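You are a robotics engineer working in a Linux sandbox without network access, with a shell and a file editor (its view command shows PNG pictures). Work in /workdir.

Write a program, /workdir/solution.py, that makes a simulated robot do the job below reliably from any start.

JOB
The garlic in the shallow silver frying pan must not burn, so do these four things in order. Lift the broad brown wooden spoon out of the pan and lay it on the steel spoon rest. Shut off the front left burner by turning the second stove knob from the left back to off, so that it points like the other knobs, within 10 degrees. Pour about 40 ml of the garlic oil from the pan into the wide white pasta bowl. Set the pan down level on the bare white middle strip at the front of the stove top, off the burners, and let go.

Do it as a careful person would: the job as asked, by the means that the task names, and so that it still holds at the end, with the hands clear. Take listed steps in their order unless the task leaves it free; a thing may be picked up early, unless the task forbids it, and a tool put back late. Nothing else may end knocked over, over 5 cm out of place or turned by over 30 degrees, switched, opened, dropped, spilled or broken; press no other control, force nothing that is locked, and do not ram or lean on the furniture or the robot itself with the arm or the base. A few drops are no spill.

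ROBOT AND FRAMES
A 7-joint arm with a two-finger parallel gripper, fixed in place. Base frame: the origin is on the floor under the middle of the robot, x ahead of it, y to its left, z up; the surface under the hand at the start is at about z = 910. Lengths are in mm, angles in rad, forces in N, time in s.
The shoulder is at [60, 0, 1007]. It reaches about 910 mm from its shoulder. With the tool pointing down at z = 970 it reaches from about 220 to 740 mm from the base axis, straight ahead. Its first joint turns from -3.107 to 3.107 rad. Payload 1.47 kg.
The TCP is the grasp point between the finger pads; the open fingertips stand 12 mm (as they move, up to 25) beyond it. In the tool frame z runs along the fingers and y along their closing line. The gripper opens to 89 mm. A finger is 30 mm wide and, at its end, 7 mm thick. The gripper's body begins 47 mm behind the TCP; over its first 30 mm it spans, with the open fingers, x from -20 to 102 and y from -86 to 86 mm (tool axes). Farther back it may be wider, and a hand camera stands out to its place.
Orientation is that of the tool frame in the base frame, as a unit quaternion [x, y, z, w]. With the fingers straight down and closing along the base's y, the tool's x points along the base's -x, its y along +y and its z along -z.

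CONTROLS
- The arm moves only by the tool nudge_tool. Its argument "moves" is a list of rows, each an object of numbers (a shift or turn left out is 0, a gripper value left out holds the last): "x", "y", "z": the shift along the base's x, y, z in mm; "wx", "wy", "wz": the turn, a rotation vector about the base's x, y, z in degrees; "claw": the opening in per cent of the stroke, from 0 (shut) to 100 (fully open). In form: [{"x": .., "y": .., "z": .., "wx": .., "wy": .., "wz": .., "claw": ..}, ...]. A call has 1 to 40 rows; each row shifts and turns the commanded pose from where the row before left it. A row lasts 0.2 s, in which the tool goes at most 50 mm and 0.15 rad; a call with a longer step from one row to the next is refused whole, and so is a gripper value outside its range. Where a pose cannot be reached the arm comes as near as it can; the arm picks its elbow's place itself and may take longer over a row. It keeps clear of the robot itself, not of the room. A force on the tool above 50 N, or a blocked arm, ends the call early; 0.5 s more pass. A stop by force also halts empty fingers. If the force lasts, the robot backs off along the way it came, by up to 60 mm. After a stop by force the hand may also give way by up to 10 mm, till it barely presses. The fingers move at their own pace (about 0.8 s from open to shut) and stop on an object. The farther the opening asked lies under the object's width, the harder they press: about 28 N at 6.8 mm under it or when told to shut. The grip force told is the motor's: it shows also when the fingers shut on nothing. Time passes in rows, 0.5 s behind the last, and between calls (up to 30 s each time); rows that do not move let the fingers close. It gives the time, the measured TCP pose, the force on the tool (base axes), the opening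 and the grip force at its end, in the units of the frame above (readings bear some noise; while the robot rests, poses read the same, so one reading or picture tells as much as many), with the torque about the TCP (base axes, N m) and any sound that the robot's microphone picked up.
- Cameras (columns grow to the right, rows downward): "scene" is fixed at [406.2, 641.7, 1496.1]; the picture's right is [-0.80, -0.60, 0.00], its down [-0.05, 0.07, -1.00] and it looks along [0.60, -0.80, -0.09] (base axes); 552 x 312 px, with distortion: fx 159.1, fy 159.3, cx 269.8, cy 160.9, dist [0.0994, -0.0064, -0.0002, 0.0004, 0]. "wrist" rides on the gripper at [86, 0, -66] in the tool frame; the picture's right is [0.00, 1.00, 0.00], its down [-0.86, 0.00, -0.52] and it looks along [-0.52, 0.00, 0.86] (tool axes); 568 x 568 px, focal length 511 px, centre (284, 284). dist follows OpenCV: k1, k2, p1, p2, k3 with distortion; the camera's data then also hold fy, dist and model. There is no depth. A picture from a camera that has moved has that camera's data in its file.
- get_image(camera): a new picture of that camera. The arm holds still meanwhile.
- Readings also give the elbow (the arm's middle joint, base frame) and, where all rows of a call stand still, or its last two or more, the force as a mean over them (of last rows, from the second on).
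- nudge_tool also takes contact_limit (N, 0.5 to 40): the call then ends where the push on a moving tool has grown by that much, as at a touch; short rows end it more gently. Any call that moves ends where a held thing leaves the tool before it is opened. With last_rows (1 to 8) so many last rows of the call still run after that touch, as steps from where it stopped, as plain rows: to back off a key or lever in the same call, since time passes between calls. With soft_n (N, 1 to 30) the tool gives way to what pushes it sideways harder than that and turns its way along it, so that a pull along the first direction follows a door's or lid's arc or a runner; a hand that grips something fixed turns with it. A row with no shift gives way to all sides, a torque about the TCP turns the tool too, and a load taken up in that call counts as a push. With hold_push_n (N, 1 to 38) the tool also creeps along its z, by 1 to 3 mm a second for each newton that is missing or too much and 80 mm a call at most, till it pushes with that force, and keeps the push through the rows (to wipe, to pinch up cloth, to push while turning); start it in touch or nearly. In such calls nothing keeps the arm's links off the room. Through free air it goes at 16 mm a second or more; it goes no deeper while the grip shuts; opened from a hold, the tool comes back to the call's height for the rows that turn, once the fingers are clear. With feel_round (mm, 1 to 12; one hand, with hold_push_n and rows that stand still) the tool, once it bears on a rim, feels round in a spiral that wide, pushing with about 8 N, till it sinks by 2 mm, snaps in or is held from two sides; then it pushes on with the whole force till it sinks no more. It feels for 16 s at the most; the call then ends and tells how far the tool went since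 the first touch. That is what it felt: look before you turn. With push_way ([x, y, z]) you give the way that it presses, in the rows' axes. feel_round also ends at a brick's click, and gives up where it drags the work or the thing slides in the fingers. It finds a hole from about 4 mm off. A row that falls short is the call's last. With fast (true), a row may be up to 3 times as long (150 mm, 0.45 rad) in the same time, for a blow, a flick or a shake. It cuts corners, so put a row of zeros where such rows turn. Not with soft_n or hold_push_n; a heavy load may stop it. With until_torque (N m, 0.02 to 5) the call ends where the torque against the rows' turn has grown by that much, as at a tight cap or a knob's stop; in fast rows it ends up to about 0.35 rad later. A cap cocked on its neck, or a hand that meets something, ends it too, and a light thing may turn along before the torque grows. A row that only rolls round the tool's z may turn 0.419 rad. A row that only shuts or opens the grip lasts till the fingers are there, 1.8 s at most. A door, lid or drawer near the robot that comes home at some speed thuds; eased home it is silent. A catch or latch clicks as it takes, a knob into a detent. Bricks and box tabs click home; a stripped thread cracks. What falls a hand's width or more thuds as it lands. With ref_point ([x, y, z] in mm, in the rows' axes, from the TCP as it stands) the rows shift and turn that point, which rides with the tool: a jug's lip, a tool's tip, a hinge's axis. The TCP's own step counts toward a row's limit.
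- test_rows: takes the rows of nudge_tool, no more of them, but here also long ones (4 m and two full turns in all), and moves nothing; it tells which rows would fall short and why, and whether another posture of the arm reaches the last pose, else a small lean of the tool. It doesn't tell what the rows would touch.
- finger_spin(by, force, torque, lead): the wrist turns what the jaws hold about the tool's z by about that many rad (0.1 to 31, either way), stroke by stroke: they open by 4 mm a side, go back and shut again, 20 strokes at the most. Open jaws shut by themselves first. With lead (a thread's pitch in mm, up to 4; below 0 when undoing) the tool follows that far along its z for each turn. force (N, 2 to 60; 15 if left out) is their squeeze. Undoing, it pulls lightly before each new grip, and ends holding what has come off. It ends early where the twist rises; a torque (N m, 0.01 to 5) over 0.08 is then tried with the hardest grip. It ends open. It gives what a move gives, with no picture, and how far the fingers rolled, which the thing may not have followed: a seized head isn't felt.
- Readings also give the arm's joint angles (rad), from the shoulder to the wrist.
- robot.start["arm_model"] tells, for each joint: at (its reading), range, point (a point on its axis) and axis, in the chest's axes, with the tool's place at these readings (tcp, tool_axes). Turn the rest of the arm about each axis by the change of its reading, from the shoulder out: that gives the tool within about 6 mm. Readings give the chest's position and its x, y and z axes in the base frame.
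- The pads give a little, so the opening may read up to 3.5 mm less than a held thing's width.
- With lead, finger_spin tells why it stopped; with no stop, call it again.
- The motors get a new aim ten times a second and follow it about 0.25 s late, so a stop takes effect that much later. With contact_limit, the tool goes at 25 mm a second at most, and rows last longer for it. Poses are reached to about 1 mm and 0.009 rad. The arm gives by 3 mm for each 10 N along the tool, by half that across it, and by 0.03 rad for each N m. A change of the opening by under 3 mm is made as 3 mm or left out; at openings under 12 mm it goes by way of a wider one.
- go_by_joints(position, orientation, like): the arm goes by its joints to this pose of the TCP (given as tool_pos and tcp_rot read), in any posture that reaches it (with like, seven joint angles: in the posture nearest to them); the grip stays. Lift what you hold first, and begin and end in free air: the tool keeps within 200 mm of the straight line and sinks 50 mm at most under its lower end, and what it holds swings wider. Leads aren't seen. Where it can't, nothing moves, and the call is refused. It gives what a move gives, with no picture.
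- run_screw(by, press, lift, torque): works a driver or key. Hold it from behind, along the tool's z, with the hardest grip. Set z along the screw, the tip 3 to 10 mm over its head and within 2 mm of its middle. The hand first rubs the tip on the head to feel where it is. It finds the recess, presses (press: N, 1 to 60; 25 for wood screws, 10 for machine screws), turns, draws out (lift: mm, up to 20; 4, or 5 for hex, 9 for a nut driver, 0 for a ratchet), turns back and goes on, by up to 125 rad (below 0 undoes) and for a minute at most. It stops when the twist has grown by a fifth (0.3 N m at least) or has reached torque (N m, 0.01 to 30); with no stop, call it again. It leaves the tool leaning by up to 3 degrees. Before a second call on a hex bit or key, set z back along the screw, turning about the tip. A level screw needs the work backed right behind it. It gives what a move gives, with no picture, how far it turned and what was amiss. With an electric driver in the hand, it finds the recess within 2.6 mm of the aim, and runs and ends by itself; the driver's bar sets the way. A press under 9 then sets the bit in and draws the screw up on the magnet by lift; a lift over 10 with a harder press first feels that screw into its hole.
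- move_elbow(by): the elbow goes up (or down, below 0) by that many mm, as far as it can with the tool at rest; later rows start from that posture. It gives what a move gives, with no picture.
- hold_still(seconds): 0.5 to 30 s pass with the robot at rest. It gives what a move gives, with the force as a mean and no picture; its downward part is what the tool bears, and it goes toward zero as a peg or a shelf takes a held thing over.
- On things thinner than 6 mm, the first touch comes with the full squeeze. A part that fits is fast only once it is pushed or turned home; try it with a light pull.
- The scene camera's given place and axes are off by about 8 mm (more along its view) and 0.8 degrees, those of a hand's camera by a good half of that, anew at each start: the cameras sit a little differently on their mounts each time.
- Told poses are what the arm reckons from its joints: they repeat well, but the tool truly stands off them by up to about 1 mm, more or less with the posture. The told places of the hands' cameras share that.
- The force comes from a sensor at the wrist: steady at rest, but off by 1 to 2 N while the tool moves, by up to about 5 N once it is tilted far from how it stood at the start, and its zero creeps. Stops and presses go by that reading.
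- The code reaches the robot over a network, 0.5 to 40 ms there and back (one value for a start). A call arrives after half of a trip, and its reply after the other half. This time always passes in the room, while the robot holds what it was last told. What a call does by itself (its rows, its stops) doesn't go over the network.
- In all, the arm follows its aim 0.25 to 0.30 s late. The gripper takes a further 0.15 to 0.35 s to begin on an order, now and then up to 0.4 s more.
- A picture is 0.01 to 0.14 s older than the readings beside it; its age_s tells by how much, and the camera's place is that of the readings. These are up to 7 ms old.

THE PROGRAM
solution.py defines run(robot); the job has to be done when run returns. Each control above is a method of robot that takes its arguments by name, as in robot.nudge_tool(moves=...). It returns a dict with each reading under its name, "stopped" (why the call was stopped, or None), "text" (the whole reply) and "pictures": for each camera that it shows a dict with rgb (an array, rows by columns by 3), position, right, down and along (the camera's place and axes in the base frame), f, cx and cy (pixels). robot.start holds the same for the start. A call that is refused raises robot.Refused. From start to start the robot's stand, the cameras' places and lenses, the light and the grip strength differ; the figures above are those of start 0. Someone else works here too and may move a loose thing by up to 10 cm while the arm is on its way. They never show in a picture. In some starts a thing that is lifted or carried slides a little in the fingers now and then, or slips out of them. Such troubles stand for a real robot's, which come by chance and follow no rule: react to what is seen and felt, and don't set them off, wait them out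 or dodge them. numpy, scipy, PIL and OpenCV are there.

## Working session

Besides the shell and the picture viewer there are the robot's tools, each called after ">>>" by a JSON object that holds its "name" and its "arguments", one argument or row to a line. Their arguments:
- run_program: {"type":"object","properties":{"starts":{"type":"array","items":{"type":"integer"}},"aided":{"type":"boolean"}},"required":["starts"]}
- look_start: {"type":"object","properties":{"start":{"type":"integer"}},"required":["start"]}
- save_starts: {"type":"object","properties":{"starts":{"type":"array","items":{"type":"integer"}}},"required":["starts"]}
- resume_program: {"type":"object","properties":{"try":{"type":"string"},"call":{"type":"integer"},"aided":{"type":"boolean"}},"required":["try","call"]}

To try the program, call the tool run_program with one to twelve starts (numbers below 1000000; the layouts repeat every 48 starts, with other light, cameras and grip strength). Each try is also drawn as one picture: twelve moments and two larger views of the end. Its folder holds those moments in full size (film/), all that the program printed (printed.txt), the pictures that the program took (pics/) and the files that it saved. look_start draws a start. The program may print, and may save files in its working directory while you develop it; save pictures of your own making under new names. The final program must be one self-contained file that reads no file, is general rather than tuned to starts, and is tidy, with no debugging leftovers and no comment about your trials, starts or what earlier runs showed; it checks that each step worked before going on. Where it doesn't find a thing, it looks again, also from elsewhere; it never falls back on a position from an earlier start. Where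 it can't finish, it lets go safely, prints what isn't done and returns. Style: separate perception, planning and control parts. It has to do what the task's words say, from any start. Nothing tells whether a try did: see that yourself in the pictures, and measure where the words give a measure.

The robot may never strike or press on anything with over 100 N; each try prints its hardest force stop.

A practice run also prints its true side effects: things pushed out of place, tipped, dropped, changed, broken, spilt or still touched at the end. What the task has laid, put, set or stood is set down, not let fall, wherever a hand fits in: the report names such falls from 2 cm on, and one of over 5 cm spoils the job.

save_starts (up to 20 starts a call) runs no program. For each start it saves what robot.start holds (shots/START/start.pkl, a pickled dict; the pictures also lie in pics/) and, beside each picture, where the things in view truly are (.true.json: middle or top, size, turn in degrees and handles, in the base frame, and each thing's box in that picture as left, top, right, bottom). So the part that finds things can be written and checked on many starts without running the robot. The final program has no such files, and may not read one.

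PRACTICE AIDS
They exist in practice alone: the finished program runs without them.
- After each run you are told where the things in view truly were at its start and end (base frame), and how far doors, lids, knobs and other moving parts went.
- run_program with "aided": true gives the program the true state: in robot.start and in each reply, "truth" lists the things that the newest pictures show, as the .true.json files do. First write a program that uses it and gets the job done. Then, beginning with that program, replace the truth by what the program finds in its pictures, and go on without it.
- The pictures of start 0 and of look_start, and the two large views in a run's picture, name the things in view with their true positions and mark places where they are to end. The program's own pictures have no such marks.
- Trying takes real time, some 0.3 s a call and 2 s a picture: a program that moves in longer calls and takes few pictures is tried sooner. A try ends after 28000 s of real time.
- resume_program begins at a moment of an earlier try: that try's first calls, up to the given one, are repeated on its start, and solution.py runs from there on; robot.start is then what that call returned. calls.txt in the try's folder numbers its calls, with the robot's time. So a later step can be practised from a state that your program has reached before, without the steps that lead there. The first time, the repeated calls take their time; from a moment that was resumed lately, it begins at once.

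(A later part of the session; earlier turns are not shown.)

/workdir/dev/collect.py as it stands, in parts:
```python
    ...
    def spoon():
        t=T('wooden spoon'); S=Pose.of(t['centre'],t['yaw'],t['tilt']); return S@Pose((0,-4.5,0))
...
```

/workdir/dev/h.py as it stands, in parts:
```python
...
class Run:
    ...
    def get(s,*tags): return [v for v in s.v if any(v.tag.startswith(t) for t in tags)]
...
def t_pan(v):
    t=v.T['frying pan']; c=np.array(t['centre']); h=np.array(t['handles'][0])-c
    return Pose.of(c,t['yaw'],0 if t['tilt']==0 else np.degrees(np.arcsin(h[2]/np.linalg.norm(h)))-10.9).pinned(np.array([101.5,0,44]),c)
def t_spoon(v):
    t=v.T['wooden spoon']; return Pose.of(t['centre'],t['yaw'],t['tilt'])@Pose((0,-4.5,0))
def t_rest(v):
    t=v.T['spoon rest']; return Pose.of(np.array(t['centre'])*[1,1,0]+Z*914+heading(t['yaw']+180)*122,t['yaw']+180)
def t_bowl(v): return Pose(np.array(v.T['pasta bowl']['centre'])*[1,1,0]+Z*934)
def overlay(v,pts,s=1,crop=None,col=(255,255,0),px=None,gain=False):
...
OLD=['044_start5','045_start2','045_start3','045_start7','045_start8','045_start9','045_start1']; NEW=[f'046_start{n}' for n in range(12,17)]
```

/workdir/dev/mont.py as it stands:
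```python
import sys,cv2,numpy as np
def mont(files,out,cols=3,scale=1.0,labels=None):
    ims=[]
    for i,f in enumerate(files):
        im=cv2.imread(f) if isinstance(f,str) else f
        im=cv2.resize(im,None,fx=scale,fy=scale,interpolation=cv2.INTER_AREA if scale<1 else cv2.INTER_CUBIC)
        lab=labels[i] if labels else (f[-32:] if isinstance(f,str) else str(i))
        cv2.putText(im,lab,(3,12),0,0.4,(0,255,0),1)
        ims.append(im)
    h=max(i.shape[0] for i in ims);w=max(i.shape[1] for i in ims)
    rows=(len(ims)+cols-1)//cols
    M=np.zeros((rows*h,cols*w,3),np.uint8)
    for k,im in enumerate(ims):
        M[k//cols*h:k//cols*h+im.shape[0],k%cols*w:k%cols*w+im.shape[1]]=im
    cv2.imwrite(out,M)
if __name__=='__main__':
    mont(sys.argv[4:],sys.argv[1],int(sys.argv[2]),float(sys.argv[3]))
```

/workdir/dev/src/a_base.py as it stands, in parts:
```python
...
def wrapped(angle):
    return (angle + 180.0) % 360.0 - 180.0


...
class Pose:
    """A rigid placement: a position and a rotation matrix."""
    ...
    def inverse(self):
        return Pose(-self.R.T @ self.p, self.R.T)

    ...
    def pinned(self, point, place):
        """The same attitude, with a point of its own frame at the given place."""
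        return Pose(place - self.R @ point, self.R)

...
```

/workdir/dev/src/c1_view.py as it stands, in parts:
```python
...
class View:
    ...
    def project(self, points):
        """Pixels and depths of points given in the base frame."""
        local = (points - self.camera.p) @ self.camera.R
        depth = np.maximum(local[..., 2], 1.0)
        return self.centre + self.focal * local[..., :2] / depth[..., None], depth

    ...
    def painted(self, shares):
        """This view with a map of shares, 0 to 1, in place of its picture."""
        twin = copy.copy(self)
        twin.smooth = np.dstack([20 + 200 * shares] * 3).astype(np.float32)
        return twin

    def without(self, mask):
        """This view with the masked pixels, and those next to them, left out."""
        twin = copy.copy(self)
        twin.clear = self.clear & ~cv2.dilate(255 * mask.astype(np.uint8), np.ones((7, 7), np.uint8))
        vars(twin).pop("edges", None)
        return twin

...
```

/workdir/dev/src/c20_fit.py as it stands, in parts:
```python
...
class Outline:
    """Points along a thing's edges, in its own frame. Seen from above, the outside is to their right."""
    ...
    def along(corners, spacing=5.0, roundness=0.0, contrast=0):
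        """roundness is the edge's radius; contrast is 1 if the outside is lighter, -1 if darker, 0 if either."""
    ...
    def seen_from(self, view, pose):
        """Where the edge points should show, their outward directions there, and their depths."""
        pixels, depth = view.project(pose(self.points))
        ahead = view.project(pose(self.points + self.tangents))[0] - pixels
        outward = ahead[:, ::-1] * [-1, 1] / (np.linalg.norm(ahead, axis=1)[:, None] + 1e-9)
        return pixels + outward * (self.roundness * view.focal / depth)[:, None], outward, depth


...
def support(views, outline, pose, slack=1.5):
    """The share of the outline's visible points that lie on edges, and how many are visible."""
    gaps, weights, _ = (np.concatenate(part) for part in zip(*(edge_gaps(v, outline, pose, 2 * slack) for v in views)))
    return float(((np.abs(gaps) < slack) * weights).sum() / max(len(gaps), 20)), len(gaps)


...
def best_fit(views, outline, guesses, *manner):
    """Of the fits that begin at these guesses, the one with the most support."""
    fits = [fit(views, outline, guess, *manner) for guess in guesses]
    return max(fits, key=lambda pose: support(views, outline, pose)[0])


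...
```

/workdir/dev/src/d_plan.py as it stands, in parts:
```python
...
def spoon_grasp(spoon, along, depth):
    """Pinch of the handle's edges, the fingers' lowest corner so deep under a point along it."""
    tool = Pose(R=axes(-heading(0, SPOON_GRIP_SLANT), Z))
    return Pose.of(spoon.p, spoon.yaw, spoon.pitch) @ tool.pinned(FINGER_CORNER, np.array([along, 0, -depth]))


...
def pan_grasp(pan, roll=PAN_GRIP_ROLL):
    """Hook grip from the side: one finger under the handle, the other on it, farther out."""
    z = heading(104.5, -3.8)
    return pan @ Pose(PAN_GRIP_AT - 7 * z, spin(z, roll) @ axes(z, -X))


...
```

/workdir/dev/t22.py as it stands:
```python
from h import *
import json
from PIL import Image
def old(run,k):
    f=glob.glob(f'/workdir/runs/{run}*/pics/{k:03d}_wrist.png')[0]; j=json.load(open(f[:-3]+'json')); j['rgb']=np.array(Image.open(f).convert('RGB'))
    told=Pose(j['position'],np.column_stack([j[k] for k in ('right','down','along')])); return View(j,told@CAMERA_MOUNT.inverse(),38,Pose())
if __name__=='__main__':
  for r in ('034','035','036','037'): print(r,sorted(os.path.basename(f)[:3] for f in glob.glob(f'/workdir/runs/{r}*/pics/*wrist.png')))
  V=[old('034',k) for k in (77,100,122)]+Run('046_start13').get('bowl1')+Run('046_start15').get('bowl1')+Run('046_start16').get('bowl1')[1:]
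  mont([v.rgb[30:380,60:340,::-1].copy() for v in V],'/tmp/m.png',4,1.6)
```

```bash
cd /workdir/dev; cat > t28.py <<'E'
from h import *
Rs=[Run(n) for n in NEW+OLD[:6]]
def nominal(v):
    return v.tool@pan_grasp(Pose()).inverse()@Pose.of((0,0,0),-1,0.75*(v.jaw_width-41)).pinned(PAN_GRIP_AT,PAN_GRIP_AT)
def test(name,O,free,reach,xs,ys,second=None,verbose=False):
    E=[]; t0=time.process_time()
    for R in Rs:
        e=[]
        for v in R.get('pan_lift','bowl0','prepour','pour','bowl1','low'):
            g=nominal(v); G=[g@Pose((x,y+0.5*x,0.13*x)) for x in xs for y in ys]
            p=best_fit([v],O,G,free,reach,PAN_GRIP_AT)
            if second: p=fit([v],O,p,second,(4,3,2),PAN_GRIP_AT)
            T=t_pan(v); c=np.array([101.5,0,44]); d=(p(c)-T(c))@Pose.of(c,T.yaw).R; d0=(p([0,0,0])-T([0,0,0]))@Pose.of(c,T.yaw).R
            e.append(np.r_[d,wrapped(p.yaw-T.yaw),p.pitch-T.pitch,d0[1],10*support([v],O,p)[0]])
        e=np.array(e); E.append(e)
        if verbose: print('   ',R.name,e.mean(0),e.std(0))
    E=np.concatenate(E); print(name,'mean',E.mean(0),'sd',E.std(0),'max',abs(E).max(0),'%.2fs'%((time.process_time()-t0)/len(E)))
if __name__=='__main__':
  O=PAN_FROM_THE_SIDE
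  test('a',O,(3,2,1.5,1,1,1.2),(14,9,6,4,3),(-16,-12,-8,-4,0,4),(0,),verbose=True)
  test('b',O,(3,2,1.5,1,1,1.2),(20,12,8,5,3,2),(-16,-12,-8,-4,0,4),(-3,0,3))
  test('c',O,(2,1,1,0.7,0.7,1),(14,9,6,4,3),(-16,-12,-8,-4,0,4),(0,))
  test('d',O,(2,1,1,0.0,0.5,0.8),(14,9,6,4,3),(-16,-12,-8,-4,0,4),(0,),verbose=True)
E
python3 t28.py
```

```text
    046_start12 [ 0.3 -0.2 -0.5 -0.3  0.7 -0.1  8. ] [0.8 0.4 0.8 0.2 0.3 1.1 0.5]
    046_start13 [-0.3  0.7 -0.1  0.1  0.   0.3  8.7] [2.  0.9 0.6 0.4 0.2 1.6 0.3]
    046_start14 [0.5 0.6 0.2 0.2 0.  0.4 8.6] [0.5 0.5 0.5 0.5 0.3 1.4 0.3]
    046_start15 [-0.1  0.3  0.5 -0.1 -0.3  0.3  8.4] [0.4 0.8 0.7 0.5 0.3 1.6 0.5]
    046_start16 [-0.8  0.5 -1.3 -0.1  0.7  0.4  8.4] [1.9 1.5 0.6 0.7 0.3 2.9 0.2]
    044_start5 [-1.1  1.8  0.7 -0.3 -0.3  2.3  8.1] [1.8 1.5 0.7 0.5 0.2 2.9 0.3]
    045_start2 [-2.7  1.6 -4.1 -2.   1.   4.9  6.2] [3.  2.8 1.5 1.1 0.5 4.2 1.3]
    045_start3 [-0.6  0.3 -1.1  0.2  0.3 -0.3  8.1] [2.1 0.9 0.6 0.4 0.2 2.  0.4]
    045_start7 [-1.3 -1.5 -0.9  0.3  0.2 -2.5  8. ] [2.5 1.5 0.8 0.4 0.2 2.3 0.4]
    045_start8 [-1.8 -1.2  0.2  0.3 -0.3 -1.8  8.3] [2.4 1.3 0.9 0.4 0.4 2.5 0.5]
    045_start9 [ 0.2  0.4 -0.9  0.3  0.3 -0.6  8.3] [1.8 1.5 0.8 0.4 0.3 2.  0.4]
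a mean [-0.7  0.3 -0.7 -0.1  0.2  0.3  8.1] sd [2.1 1.7 1.5 0.8 0.5 3.  0.8] max [ 7.7  5.5  6.3  3.6  1.9 12.2  9.4] 0.03s
b mean [-0.6  0.2 -0.6 -0.1  0.2  0.1  8.2] sd [2.2 1.4 1.6 0.7 0.5 2.3 0.6] max [8.5 3.9 8.4 2.2 1.4 6.7 9.5] 0.12s
c mean [-0.7  0.4 -0.8 -0.2  0.2  0.5  8. ] sd [2.1 1.5 1.6 0.8 0.5 2.8 0.9] max [ 8.5  4.9  8.2  3.5  1.7 10.8  9.2] 0.03s
    046_start12 [ 0.1 -0.1 -0.6 -0.3  0.6  0.2  7.7] [0.9 0.3 0.7 0.4 0.3 1.2 0.7]
    046_start13 [ 0.3  0.9  0.1  0.1 -0.   0.6  8.5] [0.6 0.5 0.6 0.5 0.2 1.3 0.4]
    046_start14 [ 0.4  0.5  0.5  0.2 -0.1  0.2  8.2] [0.5 0.8 0.7 0.7 0.3 1.8 0.3]
    046_start15 [-0.   0.8  0.3 -0.3 -0.3  1.   8.3] [0.4 0.7 0.5 0.3 0.2 1.7 0.4]
    046_start16 [-0.2  0.2 -0.3 -0.1  0.2 -0.2  8. ] [0.9 0.9 0.5 0.6 0.2 2.  0.6]
    044_start5 [-3.   0.5 -0.2 -0.2 -0.2  0.4  7.6] [2.9 1.7 1.9 0.4 0.3 2.4 0.5]
    045_start2 [-2.6  1.8 -4.2 -1.9  0.7  4.8  5.8] [2.8 2.3 2.  1.1 0.4 3.9 0.9]
    045_start3 [-0.   0.5 -1.2 -0.   0.5  0.3  7.8] [0.7 0.6 0.8 0.4 0.4 1.7 0.6]
    045_start7 [-0.1 -0.6 -1.2  0.2  0.3 -1.1  7.7] [0.6 0.7 0.6 0.3 0.2 1.5 0.5]
    045_start8 [-3.  -1.5 -1.7  0.3 -0.2 -2.4  7.9] [2.2 1.6 1.7 0.5 0.4 2.  0.6]
    045_start9 [ 0.7  0.5 -1.1  0.1  0.6 -0.   7.8] [0.4 0.7 0.7 0.4 0.4 1.1 0.9]
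d mean [-0.7  0.3 -0.9 -0.2  0.2  0.3  7.8] sd [2.  1.4 1.7 0.8 0.5 2.6 0.9] max [ 7.2  4.5  8.   3.2  1.3 10.4  9.1] 0.04s
```

```bash
cd /workdir/dev; cat > t29.py <<'E'
from t28 import *
A=np.radians(np.arange(34,-13,-3.)); inner=Outline.along(np.c_[132.6*np.cos(A),132.6*np.sin(A),45.3+0*A],1.5,roundness=2.5)
O=PAN_FROM_THE_SIDE+inner
test('b+inner',O,(3,2,1.5,1,1,1.2),(20,12,8,5,3,2),(-16,-12,-8,-4,0,4),(-3,0,3),verbose=True)
test('e',O,(3,2,2,.5,1,1.2),(14,9,6,4,3),np.arange(-18,6,3),(-2,2))
ims=[]
R=Rs[6]
for v in R.get('bowl0','pour','low2'):
    g=nominal(v); p=best_fit([v],O,[g@Pose((x,y+0.5*x,0.13*x)) for x in range(-16,5,4) for y in (-3,0,3)],(3,2,1.5,1,1,1.2),(20,12,8,5,3,2),PAN_GRIP_AT)
    ims.append(overlay(v,[],2,(0,0,380,460),px=[(O.seen_from(v,p)[0],(255,255,0)),(O.seen_from(v,t_pan(v))[0],(0,0,255))],gain=True))
mont(ims,'/tmp/m.png',4,0.6)
E
python3 t29.py
```

```text
    046_start12 [ 0.3 -0.3 -0.2 -0.2  0.5 -0.4  6.6] [0.8 0.9 0.9 0.4 0.4 1.4 0.4]
    046_start13 [-0.8  0.1  0.3 -0.3  0.1  0.3  7. ] [1.9 0.9 0.4 0.3 0.2 1.6 0.4]
    046_start14 [-0.3 -0.   0.5  0.3 -0.  -0.4  6.8] [2.1 0.8 1.2 0.7 0.3 1.7 0.3]
    046_start15 [-1.4 -0.   0.2 -0.2 -0.2  0.1  6.6] [2.8 1.5 0.6 0.5 0.3 2.4 0.5]
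    046_start16 [-0.9  0.4 -1.1 -0.2  0.7  0.4  6.7] [2.  1.1 0.5 0.7 0.2 2.4 0.3]
    044_start5 [-1.9  1.4  0.7 -0.3 -0.4  1.8  6.6] [2.5 1.1 0.9 0.4 0.3 2.  0.4]
    045_start2 [-2.8 -1.  -3.7 -1.6  0.9  1.5  6.1] [2.9 1.2 3.  0.9 0.6 2.6 0.4]
    045_start3 [-0.6  0.1 -0.6  0.1  0.3 -0.4  6.5] [2.7 1.3 0.9 0.6 0.2 2.4 0.4]
    045_start7 [-0.4 -0.9 -0.8  0.   0.2 -1.3  6.6] [0.6 1.  0.6 0.2 0.2 1.4 0.4]
    045_start8 [-1.4 -0.9  0.4 -0.  -0.2 -1.   6.6] [2.2 1.6 1.  0.6 0.5 3.2 0.4]
    045_start9 [-0.2  0.2 -0.8  0.2  0.2 -0.6  6.6] [1.9 1.2 0.8 0.5 0.3 1.6 0.3]
b+inner mean [-1.  -0.1 -0.5 -0.2  0.2 -0.   6.6] sd [2.3 1.4 1.7 0.7 0.5 2.3 0.4] max [8.2 3.7 8.4 2.2 2.  6.7 7.6] 0.14s
e mean [-0.7 -0.1 -0.4 -0.1  0.2 -0.2  6.7] sd [2.1 1.3 1.7 0.7 0.5 2.2 0.5] max [8.  3.6 9.3 2.2 1.7 7.3 7.8] 0.10s
```

View /tmp/m.png

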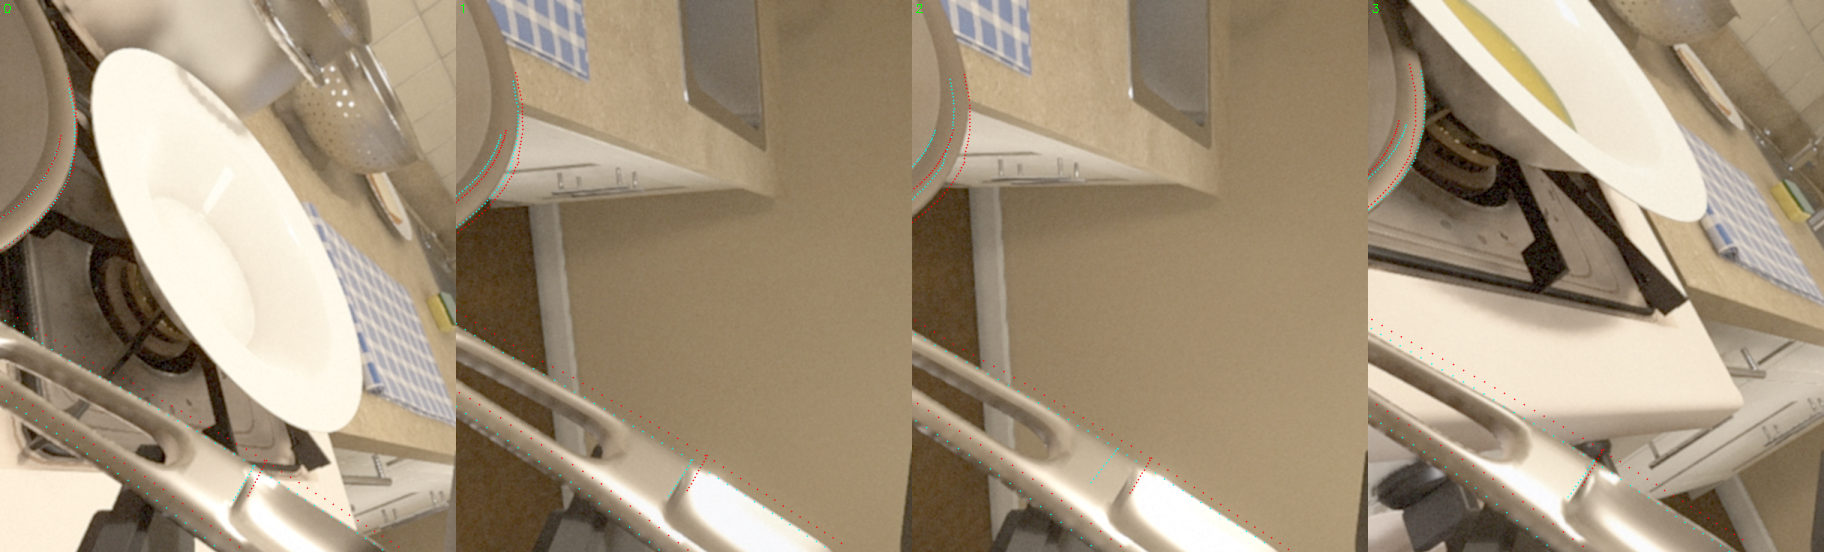

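```bash
cd /workdir/dev; cat > t30.py <<'E'
from h import *
Rs=[Run(n) for n in NEW+OLD[:6]]
def test(name,O,free,reach,xs,ys,pen,verbose=False):
    E=[]; t0=time.process_time()
    for R in Rs:
        e=[]; prev=np.zeros(3); 
        for v in R.get('pan_lift','bowl0','prepour','pour','bowl1','low'):
            g=v.tool@pan_grasp(Pose()).inverse()@Pose.of((0,0,0),-1,0.75*(v.jaw_width-41)).pinned(PAN_GRIP_AT,PAN_GRIP_AT)
            G=[g@Pose(prev*[1,.5,.5]+(x,y+0.25*(prev[0]+2*x),0.13*x)) for x in xs for y in ys]
            F=[fit([v],O,q,free,reach,PAN_GRIP_AT) for q in G]
            sl=lambda p: g.inverse()(p(PAN_GRIP_AT))-PAN_GRIP_AT
            p=max(F,key=lambda p: support([v],O,p)[0]-pen*np.linalg.norm(sl(p)-prev)); prev=sl(p)
            T=t_pan(v); c=np.array([101.5,0,44]); d=(p(c)-T(c))@Pose.of(c,T.yaw).R; d0=(p([0,0,0])-T([0,0,0]))@Pose.of(c,T.yaw).R
            e.append(np.r_[d,wrapped(p.yaw-T.yaw),p.pitch-T.pitch,d0[1],10*support([v],O,p)[0]])
        e=np.array(e); E.append(e)
        if verbose: print('   ',R.name,e.mean(0),e.std(0),e[-1])
    E=np.concatenate(E); print(name,'mean',E.mean(0),'sd',E.std(0),'max',abs(E).max(0),'%.2fs'%((time.process_time()-t0)/len(E)))
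O=PAN_FROM_THE_SIDE+Outline.along([(197.1, -5, 66.8), (197.1, 7, 66.8)], 0.6)
test('a',PAN_FROM_THE_SIDE,(3,2,1.5,1,1,1.2),(14,9,6,4,3,2),(-12,-8,-4,0,4,8),(-2,2),0.01)
test('b',O,(3,2,1.5,1,1,1.2),(14,9,6,4,3,2),(-12,-8,-4,0,4,8),(-2,2),0.01,True)
test('c',O,(3,2,1.5,1,1,1.2),(14,9,6,4,3,2),(-12,-8,-4,0,4,8),(-2,2),0.005)
test('d',O,(3,3,2,1,1.5,1),(14,9,6,4,3,2),(-12,-8,-4,0,4,8),(0,),0.01)
E
python3 t30.py
```

```text
a mean [-0.5  0.3 -0.7 -0.1  0.2  0.3  8.2] sd [2.2 1.4 1.5 0.7 0.5 2.1 0.6] max [8.5 3.9 8.4 2.7 1.6 6.1 9.2] 0.08s
    046_start12 [ 0.1 -0.3 -0.1 -0.2  0.5 -0.4  8. ] [0.8 0.7 0.9 0.4 0.4 1.4 0.6] [-0.4 -0.6 -0.4 -0.6  0.8  0.5  8.6]
    046_start13 [ 0.4  1.1 -0.1  0.2 -0.1  0.6  8.5] [0.6 0.9 0.9 0.4 0.2 1.6 0.5] [ 0.1  1.6 -0.6  0.   0.1  2.1  8.9]
    046_start14 [ 0.6  0.8  0.1  0.4 -0.1  0.5  8.4] [0.6 0.3 0.3 0.5 0.4 1.3 0.3] [ 0.3  0.4 -0.3  0.4  0.4  0.4  8.7]
    046_start15 [ 0.   0.7  0.2 -0.2 -0.3  0.8  8.3] [0.5 0.8 0.6 0.4 0.3 1.6 0.5] [-0.2  0.7 -0.1 -0.8 -0.   2.2  9.1]
    046_start16 [-0.1  0.8 -1.3 -0.1  0.6  0.8  8.2] [0.8 1.1 0.7 0.5 0.2 2.2 0.2] [-0.8  1.7 -2.1 -0.1  0.6  2.6  8.5]
    044_start5 [-0.8  1.2  1.4 -0.2 -0.5  1.5  7.8] [0.9 2.8 2.1 0.8 0.6 5.2 0.4] [-1.4  2.5  1.3 -1.3 -0.3  5.5  7.5]
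    045_start2 [-4.1 -1.8 -3.6 -1.7  1.1  0.7  7.2] [3.5 1.5 2.1 0.8 0.4 1.1 0.7] [-6.5 -2.8 -2.1 -2.   0.9  0.7  7.4]
    045_start3 [-0.   0.3 -0.9  0.1  0.2 -0.2  8. ] [0.7 0.7 0.9 0.4 0.3 1.8 0.4] [-0.7  0.4 -1.6 -0.4  0.5  1.4  8.5]
    045_start7 [-0.2 -0.5 -0.8  0.2  0.1 -1.2  7.9] [0.9 1.  0.7 0.6 0.2 1.8 0.4] [-1.   0.3 -1.9  0.1  0.5  0.5  7.8]
    045_start8 [-0.8 -0.1 -0.1 -0.5 -0.1  0.5  7.9] [2.1 2.1 0.9 0.7 0.3 3.8 0.7] [-3.6 -3.6  2.   0.1 -0.5 -4.   8.2]
    045_start9 [ 0.8  0.5 -0.8  0.4  0.2 -0.6  8.1] [0.5 1.3 0.9 0.5 0.3 1.8 0.4] [ 0.5  0.8 -1.9 -0.2  0.6  0.9  8.8]
b mean [-0.4  0.3 -0.5 -0.1  0.2  0.3  8. ] sd [1.9 1.6 1.7 0.8 0.6 2.6 0.6] max [ 8.3  6.1  7.8  2.6  2.2 12.7  9.1] 0.08s
c mean [-0.4  0.3 -0.5 -0.1  0.2  0.3  8. ] sd [1.9 1.6 1.6 0.8 0.6 2.6 0.6] max [ 8.3  6.1  7.8  2.6  2.2 12.7  9.1] 0.08s
d mean [-0.4  0.4 -0.7 -0.2  0.2  0.5  8. ] sd [2.  1.4 1.8 0.8 0.6 2.3 0.6] max [ 9.5  3.4 10.4  3.1  2.2  7.4  9.1] 0.04s
```

```bash
cd /workdir/dev; cat > t31.py <<'E'
from h import *
Rs=[Run(n) for n in NEW+OLD]
G=np.array([120.,0,0])
def held(view,spoon):
    guesses=[spoon@Pose.of((0,0,0),pitch=p).pinned(G,G+[x,0,0]) for p in (0,8,16) for x in (0,-8)]
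    rough=best_fit([view.painted(view.wood)],SPOON,guesses,(10,1,6,2,8,2),(24,14,8,5,3),G)
    return fit([view],SPOON,rough,(3,1,2,2,3,1),(5,3,2),G)
def held2(view,spoon):
    guesses=[spoon@Pose.of((0,0,0),pitch=p).pinned(G,G+[x,0,0]) for p in (0,8,16) for x in (0,-8)]
    return best_fit([view],SPOON,guesses,(6,1,4,2,5,1.5),(16,10,6,4,3,2),G)
ims=[]
for R in Rs:
    v=R.get('prespoon')
    if v:
        v=v[0]; T=t_spoon(v); p=fit([v],SPOON,T@Pose((1,1,-1)),(3,3,2,2,1,1)); print(R.name,'hover',T.inverse()(p(G))-G,np.array(support([v],SPOON,p)))
    V=R.get('spoon_')
    if not V: continue
    for f in (held,held2):
      hold=spoon_grasp(Pose(),120,22).inverse(); s=''
      for v in V[1:]:
        p=f(v,v.tool@hold); T=t_spoon(v); d=(v.tool@hold).inverse()
        s+=' | tip%s butt%s true-slide%s %.0f %.2f %d'%(T.inverse()(p(SPOON_TIP))-SPOON_TIP,T.inverse()(p(G))-G,d(T(G))-G,(d@T).pitch,*support([v],SPOON,p))
        if f is held2 and v is V[-1]: ims.append(overlay(v,[],1,(150,0,420,568),px=[(SPOON.seen_from(v,p)[0],(255,255,0))],gain=True))
      print('  ',f.__name__,s.split('|')[1],'|',s.split('|')[-1])
mont(ims,'/tmp/m.png',12,0.55)
E
python3 t31.py
```

```text
046_start12 hover [-0.8 -0.6 -0.8] [  0.7 162. ]
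   held  tip[-5.5 -3.9 -6. ] butt[-5.7  0.5  0.7] true-slide[-3.9  0.2 -2.2] -1 0.87 62  |  tip[-7.3 -4.4 -5.1] butt[-7.4 -0.9  0.4] true-slide[-4.9  1.5 -2.7] -1 0.94 62
   held2  tip[ -3.2  -3.3 -16.6] butt[-4.   0.3  4.1] true-slide[-3.9  0.2 -2.2] -1 0.89 62  |  tip[ -2.5  -4.4 -13. ] butt[-3.  -0.8  4. ] true-slide[-4.9  1.5 -2.7] -1 0.95 62
046_start13 hover [ 0.3 -0.4 -0.8] [  0.8 164. ]
   held  tip[ -6.8  -2.3 -10.8] butt[-7.2 -0.   3.7] true-slide[-2.7 -0.4 -2.2] -1 0.87 66  |  tip[ -2.2  -1.  -14.4] butt[-3.   0.9  6.1] true-slide[-2.3 -0.5 -2. ] -1 0.85 68
   held2  tip[ -1.9  -2.6 -14. ] butt[-2.6  0.   5.1] true-slide[-2.7 -0.4 -2.2] -1 0.93 68  |  tip[-5.  -0.5 -5.4] butt[-5.1  0.7  1.9] true-slide[-2.3 -0.5 -2. ] -1 0.95 64
046_start14 hover [-0.5  0.4 -0.5] [  0.7 157. ]
   held  tip[ 1.8 -1.5  3.4] butt[1.8 0.5 2.5] true-slide[-2.5  0.1 -2.5] -1 0.75 51  |  tip[ -0.9  -2.4 -10.5] butt[-1.3  1.1  4.1] true-slide[-3.  -0.3 -1.5] -1 0.86 59
   held2  tip[  3.4  -1.3 -17.7] butt[2.4 0.4 5.9] true-slide[-2.5  0.1 -2.5] -1 0.90 58  |  tip[  1.2  -2.  -13.7] butt[0.6 0.8 3.6] true-slide[-3.  -0.3 -1.5] -1 0.95 58
046_start15 hover [ 0.7 -1.5 -0.8] [  0.8 164. ]
   held  tip[-6.4 -0.8 -4. ] butt[-6.4 -0.9 -0.3] true-slide[-2.2  1.3 -2.3] -1 0.78 62  |  tip[-2.7 -0.4 -5.3] butt[-2.8 -1.8  0.3] true-slide[-4.   2.3 -1.4] -1 0.91 64
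   held2  tip[-6.1 -0.3 -3.2] butt[-6.2 -1.2  2.7] true-slide[-2.2  1.3 -2.3] -1 0.85 62  |  tip[-5.3 -0.5 -7.4] butt[-5.4 -1.8  0.9] true-slide[-4.   2.3 -1.4] -1 0.95 63
046_start16 hover [-0.2 -0.1 -0.5] [  0.8 159. ]
   held  tip[10.5 -4.2  0.1] butt[10.5 -0.9  3. ] true-slide[-4.3 -0.2 -1.7] -1 0.79 56  |  tip[-3.2 -2.9 -9.9] butt[-3.5 -0.7  4. ] true-slide[-3.2  0.4 -2.6] -1 0.97 60
   held2  tip[-5.  -4.8 -3.2] butt[-5.  -0.9  2.2] true-slide[-4.3 -0.2 -1.7] -1 0.85 60  |  tip[-7.  -2.6 -7.5] butt[-7.2 -0.8  2.3] true-slide[-3.2  0.4 -2.6] -1 0.96 63
044_start5 hover [-0.4  1.3 -0.7] [  0.7 156. ]
   held  tip[-4.   0.4 -4.9] butt[-4.1  2.2  2.4] true-slide[-3.9 -0.9 -3.3] -1 0.85 60  |  tip[ -4.8   2.3 -14.3] butt[-5.4  3.7  4.1] true-slide[-2.4 -2.7 -2.7] -0 0.92 63
   held2  tip[  1.1   3.  -21.8] butt[-0.3  1.6  6.3] true-slide[-3.9 -0.9 -3.3] -1 0.82 67  |  tip[-1.2  2.9 -5.8] butt[-1.3  3.5  2.2] true-slide[-2.4 -2.7 -2.7] -0 0.88 62
045_start2 hover [ 1.2 -1.1 -1. ] [  0.6 164. ]
   held  tip[ 1.  -6.3  3.1] butt[ 1.  -0.8  0.8] true-slide[-3.3  1.4 -3. ] -1 0.76 62  |  tip[-1.5 -6.2  2.6] butt[-1.6 -1.3  2.8] true-slide[-3.9  1.2 -2.4] -1 0.78 64
   held2  tip[-5.  -5.1  1.8] butt[-5.  -1.3  3.6] true-slide[-3.3  1.4 -3. ] -1 0.83 64  |  tip[-4.1 -6.6 -0.9] butt[-4.1 -1.3  2.2] true-slide[-3.9  1.2 -2.4] -1 0.89 66
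045_start3 hover [ 0.1  0.4 -0.7] [  0.7 159. ]
   held  tip[-0.4 -2.6  2.4] butt[-0.4  0.1  0.5] true-slide[-4.1  0.1 -1.6] -1 0.82 55  |  tip[-6.7 -2.1 -5.5] butt[-6.8 -0.3  0.3] true-slide[-4.3 -0.2 -2.2] -1 0.94 62
   held2  tip[-4.  -2.7 -1.3] butt[-4.   0.1  1.6] true-slide[-4.1  0.1 -1.6] -1 0.87 60  |  tip[-3.6 -2.2 -6.4] butt[-3.7 -0.3  2.2] true-slide[-4.3 -0.2 -2.2] -1 0.95 62
045_start7 hover [-0.1 -0.4 -0.5] [  0.7 153. ]
   held  tip[ 0.8 -3.6  5.7] butt[0.8 0.3 1.4] true-slide[-2.1  0.2 -2.1] -1 0.81 54  |  tip[-2.8 -2.9 -5.3] butt[-2.9 -1.9  3.3] true-slide[-2.4  1.2 -1.8] -0 0.94 58
   held2  tip[ -6.3  -0.4 -19.1] butt[-7.3 -0.1  3.9] true-slide[-2.1  0.2 -2.1] -1 0.90 62  |  tip[ 0.  -3.1 -2.9] butt[-0.  -1.8  1.9] true-slide[-2.4  1.2 -1.8] -0 0.96 56
045_start8 hover [ 0.3  0.5 -0.5] [  0.7 162. ]
   held  tip[-1.2 -1.  -2.3] butt[-1.2  1.   0.4] true-slide[-2.5 -0.6 -2.5] -1 0.85 62  |  tip[ -6.2   1.4 -12. ] butt[-6.5  0.2  1.5] true-slide[-1.8  0.  -2.8] 2 0.86 76
   held2  tip[ -4.9  -0.  -21.4] butt[-6.1  0.8  3.8] true-slide[-2.5 -0.6 -2.5] -1 0.90 73  |  tip[-6.4  1.4 -3. ] butt[-6.4  0.2  0.7] true-slide[-1.8  0.  -2.8] 2 0.86 72
045_start9 hover [ 0.2 -1.  -0.7] [  0.8 156. ]
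   held  tip[-1.7 -2.3  2. ] butt[-1.7 -0.4 -0.6] true-slide[-3.1  0.7 -0.9] -1 0.83 55  |  tip[-6.7 -1.  -9.1] butt[-6.9  0.2  1.1] true-slide[-3.3  0.9 -2.2] -1 0.94 62
   held2  tip[  3.4  -1.2 -16.4] butt[ 2.7 -0.6  3.8] true-slide[-3.1  0.7 -0.9] -1 0.86 59  |  tip[-5.2 -0.7 -7.1] butt[-5.4  0.2  1.5] true-slide[-3.3  0.9 -2.2] -1 0.94 61
045_start1 hover [ 0.  -0.9 -0.7] [  0.8 161. ]
   held  tip[-8.1 -4.5 -2.8] butt[-8.1 -1.2  1.1] true-slide[-2.8  1.5 -2.8] -1 0.86 62  |  tip[  2.   -2.4 -15.5] butt[1.2 0.7 4.6] true-slide[-3.3 -0.3 -2.1] -1 0.82 62
   held2  tip[ -5.6  -4.1 -20.7] butt[-6.7 -1.2  4. ] true-slide[-2.8  1.5 -2.8] -1 0.92 68  |  tip[-5.5 -2.  -9.9] butt[-5.7  0.4  0.6] true-slide[-3.3 -0.3 -2.1] -1 0.94 64
```

```bash
cd /workdir; grep -h -i -E "stop|refus|short" runs/*/printed.txt | sed -E 's/[-0-9.]+/#/g' | cut -c1-220 | sort | uniq -c | sort -rn | head -30; cd dev; cat > t32.py <<'E'
from h import *
for n in NEW+OLD[:6]:
    R=Run(n); v=R.get('spoon_over')[0]; T=t_rest(v); b=v.without(v.wood>0.5)
    f=lambda p: '%.2f'%support([b],REST,fit([b],REST,p,(2,2,1,0,0,1),(5,3,2)))[0]
    print(n,'rest',support([b],REST,T)[1],len(REST.points),f(T),[f(T@Pose(d)) for d in ((15,0,0),(0,12,0),(0,-12,0),(40,0,0),(-40,20,0))],end=' ')
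    for v in R.get('prepan'):
        T=t_pan(v); f=lambda p: '%.2f'%support([v],PAN,fit([v],PAN,p,(1.5,1.5,1.5,0,0,.5),(5,3,2),PAN_GRIP_AT),2)[0]
        print(v.tag,support([v],PAN,T)[1],f(T),[f(T@Pose(d)) for d in ((15,0,0),(0,12,0),(0,-12,0),(-30,0,0))],end=' ')
    print()
E
python3 t32.py | tr -d "'"
```

```text
      5 refused it found no way there; nothing moved
      5  t=# p=[ # # #] err [# # #] # F=[#, #, #] M=[#, #, #] w=# g=# q=[#  # #  # #  # #] stop=None
      4 claw t=# p=[ # # #]  F=[#, #, #] M=[#, #, #] w=# g=# q=[# # #  #  #  # #] stop=None
      3 claw t=# p=[ # #  #]  F=[#, #, #] M=[#, #, #] w=# g=# q=[#  # #  #  #  #  #] stop=None
      3  t=# p=[ # # #] err [# #  #] # F=[#, #, #] M=[#, #, #] w=# g=# q=[# # #  #  #  # #] stop=None
      3  t=# p=[ # # #] err [ # #  #] # F=[#, #, #] M=[#, #, #] w=# g=# q=[# # #  # #  # #] stop=None
      3  t=# p=[ # # #] err [ #  # #] # F=[#, #, #] M=[#, #, #] w=# g=# q=[# #  #  # #  #  #] stop=None
      3  t=# p=[ # # #] err [ #  # #] # F=[#, #, #] M=[#, #, #] w=# g=# q=[# #  #  # #  #   #] stop=None
      3  t=# p=[ # #  #] err [ #  # #] # F=[#, #, #] M=[#, #, #] w=# g=# q=[#  # #  #  #  #  #] stop=None
      2 touch t=# p=[ # #  #] err [ #  # #] # F=[#, #, #] M=[#, #, #] w=# g=# q=[#  # #  #  #  # #] stop=stopped in row #: the force on the tool changed by as much as was asked; the commanded pose now lies on the row's line, as 
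      2 still t=# p=[ # #  #]  F=[#, #, #] M=[#, #, #] w=# g=# q=[#  # #  #  #  # #] stop=None
      2 short survey# [#  #]
      2 look t=# p=[ # # #] err [ # # #] # F=[#, #, #] M=[#, #, #] w=# g=# q=[# #  #  # #  #  #] stop=None
      2 jgo t=# p=[ # # #] err [ # # #] # F=[#, #, #] M=[#, #, #] w=# g=# q=[#  # #  #   #  # #] stop=None
      2 claw t=# p=[ # # #]  F=[#, #, #] M=[#, #, #] w=# g=# q=[# # #  # #  # #] stop=None
      2 claw t=# p=[ # # #]  F=[#, #, #] M=[#, #, #] w=# g=# q=[#  # #  #   #  # #] stop=None
      2 claw t=# p=[ # # #]  F=[#, #, #] M=[#, #, #] w=# g=# q=[#   # #  # #  #  #] stop=None
      2 claw t=# p=[ # #  #]  F=[#, #, #] M=[#, #, #] w=# g=# q=[# #  #  # #  #  #] stop=None
      2  t=# p=[ # # #] err [# # #] # F=[#, #, #] M=[#, #, #] w=# g=# q=[# # #  #  #  # #] stop=None
      2  t=# p=[ # # #] err [# # #] # F=[#, #, #] M=[#, #, #] w=# g=# q=[# #  #  # #  #  #] stop=None
      2  t=# p=[ # # #] err [# # #] # F=[#, #, #] M=[#, #, #] w=# g=# q=[# #  #  # #  #   #] stop=None
      2  t=# p=[ # # #] err [# # #] # F=[#, #, #] M=[#, #, #] w=# g=# q=[#  # #  #  #  # #] stop=None
      2  t=# p=[ # # #] err [# # # ] # F=[#, #, #] M=[#, #, #] w=# g=# q=[# # #  # #  # #] stop=None
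      2  t=# p=[ # # #] err [#  # #] # F=[#, #, #] M=[#, #, #] w=# g=# q=[# #  #  #  #  #   #] stop=None
      2  t=# p=[ # # #] err [#  #  #] # F=[#, #, #] M=[#, #, #] w=# g=# q=[# # #  #  #  # #] stop=None
      2  t=# p=[ # # #] err [ # #  #] # F=[#, #, #] M=[#, #, #] w=# g=# q=[#  # #  # #  # #] stop=None
      2  t=# p=[ # #  #] err [# # #] # F=[#, #, #] M=[#, #, #] w=# g=# q=[#  # #  #  #  #  #] stop=None
      2  t=# p=[ # #  #] err [ #  # #] # F=[#, #, #] M=[#, #, #] w=# g=# q=[# #  #  #  #  #  #] stop=None
      1 {'stopped': None, 'text': 'every row is in reach', 'every row is in reach': '', 'truth': [{'name': 'wooden spoon', 'centre': [#, #, #], 'size': [#, #, #], 'yaw': #, 'tilt': #, 'foot_top_z': [#, #]}, {'name': 'spoon rest'
      1 twist t=# w=# g=# e=#  claw t=# w=# g=# e=# stopped in row #: the held thing left the tool; the commanded pose is now the measured one   pan o=[ # #  #] yaw=# pitch=# tilt=# tcp in pan=[#  #  #]
046_start12 rest 54 106 0.56 [0.27, 0.01, 0.03, 0.12, 0.08] prepan0 131 0.65 [0.36, 0.48, 0.27, 0.34] prepan1 92 0.61 [0.27, 0.41, 0.29, 0.46] 
046_start13 rest 56 106 0.54 [0.32, 0.02, 0.04, 0.09, 0.07] prepan0 134 0.52 [0.29, 0.61, 0.37, 0.41] prepan1 101 0.49 [0.24, 0.47, 0.32, 0.45] 
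046_start14 rest 53 106 0.53 [0.43, 0.00, 0.00, 0.19, 0.06] prepan0 130 0.52 [0.31, 0.57, 0.40, 0.47] prepan1 93 0.42 [0.22, 0.57, 0.34, 0.48] 
046_start15 rest 55 106 0.64 [0.31, 0.01, 0.01, 0.12, 0.03] prepan0 132 0.68 [0.34, 0.54, 0.39, 0.44] prepan1 98 0.51 [0.25, 0.47, 0.35, 0.42] 
046_start16 rest 54 106 0.48 [0.37, 0.00, 0.05, 0.13, 0.03] prepan0 132 0.77 [0.36, 0.61, 0.37, 0.41] prepan1 95 0.68 [0.15, 0.56, 0.24, 0.37] 
044_start5 rest 48 106 0.24 [0.04, 0.02, 0.03, 0.15, 0.03] prepan0 132 0.54 [0.32, 0.45, 0.30, 0.57] prepan1 98 0.47 [0.24, 0.30, 0.30, 0.41] 
045_start2 rest 54 106 0.45 [0.23, 0.09, 0.25, 0.18, 0.02] prepan0 134 0.52 [0.57, 0.31, 0.67, 0.31] prepan1 96 0.48 [0.35, 0.37, 0.39, 0.24] 
045_start3 rest 55 106 0.54 [0.36, 0.04, 0.03, 0.17, 0.03] prepan0 132 0.55 [0.33, 0.62, 0.36, 0.43] prepan1 93 0.52 [0.25, 0.57, 0.20, 0.45] 
045_start7 rest 52 106 0.42 [0.22, 0.03, 0.04, 0.11, 0.07] prepan0 130 0.70 [0.45, 0.51, 0.24, 0.49] prepan1 98 0.71 [0.36, 0.51, 0.28, 0.31] 
045_start8 rest 58 106 0.63 [0.37, 0.03, 0.03, 0.20, 0.04] prepan0 135 0.49 [0.39, 0.61, 0.41, 0.43] prepan1 96 0.62 [0.35, 0.55, 0.42, 0.41] 
045_start9 rest 52 106 0.67 [0.34, 0.03, 0.04, 0.18, 0.03] prepan0 130 0.73 [0.34, 0.59, 0.33, 0.35] prepan1 93 0.71 [0.34, 0.54, 0.33, 0.22] 
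```

```bash
cd /workdir/dev; cat > t33.py <<'E'
from h import *
O=PAN_FROM_THE_SIDE+Outline.along([(197.1, -5, 66.8), (197.1, 7, 66.8)], 0.6)
ims=[]
for n in NEW+OLD[:6]:
    R=Run(n); print(n,end=' ')
    for v in R.get('prepan','pan_in'):
        T=t_pan(v); g=lambda p: fit([v],O,p,(1.5,1.5,1.5,0,0,.5),(8,5,3,2),PAN_GRIP_AT); f=lambda p: '%.2f'%support([v],O,g(p))[0]
        print('|',support([v],O,T)[1],f(T),T.inverse()(g(T)(PAN_GRIP_AT))-PAN_GRIP_AT,*[f(T@Pose(d)) for d in ((15,0,0),(0,12,0),(0,-12,0),(-30,0,0))],end=' ')
        if n in NEW[1:2]+OLD[:1] and v.tag!='pan_in': ims.append(overlay(v,[],1,px=[(O.seen_from(v,T)[0][::2],(255,255,0)),(PAN.seen_from(v,T)[0],(0,0,255))],gain=True))
    print()
mont(ims,'/tmp/m.png',4,0.8)
E
python3 t33.py
```

```text
046_start12 | 220 0.69 [-1.  -0.5 -0.5] 0.36 0.35 0.34 0.25 | 209 0.70 [-1.  -1.1  0.6] 0.21 0.32 0.32 0.31 | 160 0.71 [-0.8 -0.3  1.6] 0.15 0.14 0.25 0.14 
046_start13 | 220 0.60 [0.8 0.8 1.7] 0.29 0.61 0.45 0.29 | 215 0.67 [0.8 1.  1.6] 0.20 0.49 0.34 0.35 | 191 0.64 [0.2 1.5 0.8] 0.24 0.44 0.20 0.16 
046_start14 | 218 0.59 [1.  0.4 1.5] 0.17 0.60 0.29 0.23 | 207 0.58 [0.8 0.2 1.3] 0.31 0.56 0.42 0.30 | 173 0.61 [0.2 0.8 1.1] 0.15 0.25 0.16 0.14 
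046_start15 | 220 0.60 [1.1 0.4 1.5] 0.23 0.62 0.30 0.26 | 213 0.61 [0.2 0.1 1.4] 0.33 0.52 0.31 0.27 | 185 0.66 [-0.1 -0.8  1.5] 0.16 0.23 0.32 0.15 
046_start16 | 220 0.70 [1.2 0.2 1. ] 0.27 0.38 0.39 0.14 | 214 0.64 [ 0.7 -0.3 -0.3] 0.19 0.44 0.38 0.22 | 174 0.64 [0.3 0.8 0.4] 0.12 0.20 0.33 0.12 
044_start5 | 219 0.58 [0.8 0.6 1.8] 0.27 0.60 0.27 0.25 | 211 0.57 [0.3 1.2 1. ] 0.18 0.43 0.25 0.44 | 191 0.27 [0.4 0.2 0.1] 0.14 0.45 0.22 0.16 
045_start2 | 220 0.49 [ 0.2 -0.5 -1.5] 0.60 0.32 0.65 0.17 | 220 0.52 [ 0.4 -0.8 -0.9] 0.26 0.28 0.42 0.13 | 176 0.76 [ 1.4 -0.5 -1. ] 0.28 0.21 0.40 0.16 
045_start3 | 219 0.69 [0.3 0.5 1.7] 0.26 0.46 0.34 0.24 | 212 0.56 [ 0.4 -0.2  0. ] 0.18 0.52 0.36 0.27 | 176 0.64 [-0.1  0.   0.6] 0.15 0.16 0.35 0.17 
045_start7 | 214 0.76 [ 0.2 -0.   0.8] 0.35 0.49 0.44 0.30 | 206 0.67 [ 0.4  0.9 -0.1] 0.30 0.48 0.46 0.44 | 185 0.65 [ 0.3 -0.5 -0. ] 0.29 0.21 0.39 0.13 
045_start8 | 220 0.63 [2.  0.7 0.9] 0.39 0.59 0.47 0.22 | 217 0.48 [ 1.  -0.8  0.1] 0.17 0.52 0.44 0.22 | 183 0.50 [ 0.6 -0.3  0. ] 0.21 0.26 0.28 0.15 
045_start9 | 217 0.72 [1.3 0.4 0.8] 0.36 0.51 0.44 0.20 | 210 0.69 [1.1 0.9 0.1] 0.22 0.55 0.37 0.21 | 178 0.63 [ 0.8  1.1 -0.7] 0.12 0.18 0.29 0.15 
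```

View /tmp/m.png

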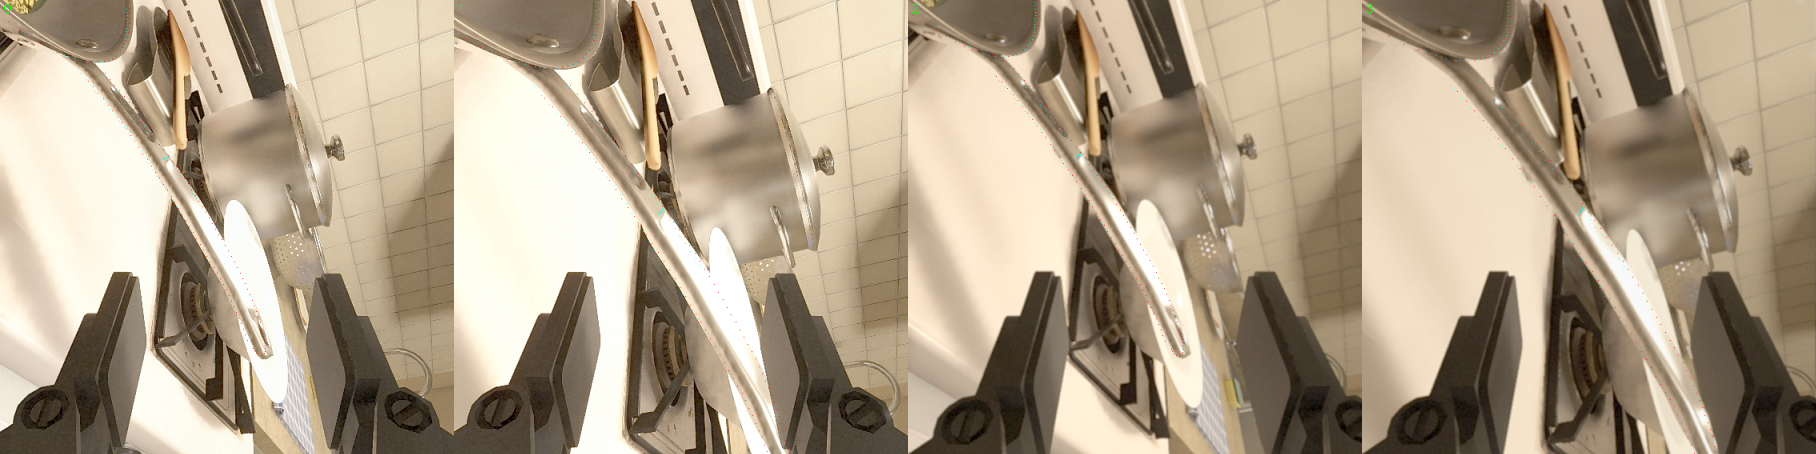

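```bash
cd /workdir/dev; python3 - <<'E'
from t22 import *
V=[old('034',77)]
ims=[v.rgb[120:300,110:240,::-1].copy() for v in V]
for n in NEW+OLD[:6]:
    R=Run(n); v=R.get('bowl1')[0]; c=v.project(t_bowl(v)([0,0,10]))[0].round().astype(int); ims.append(v.rgb[c[1]-90:c[1]+90,c[0]-55:c[0]+75,::-1].copy())
ims=[cv2.resize(i,(130,180)) for i in ims]
mont(ims,'/tmp/m.png',6,1.7)
E
```

```text
(no output)
```

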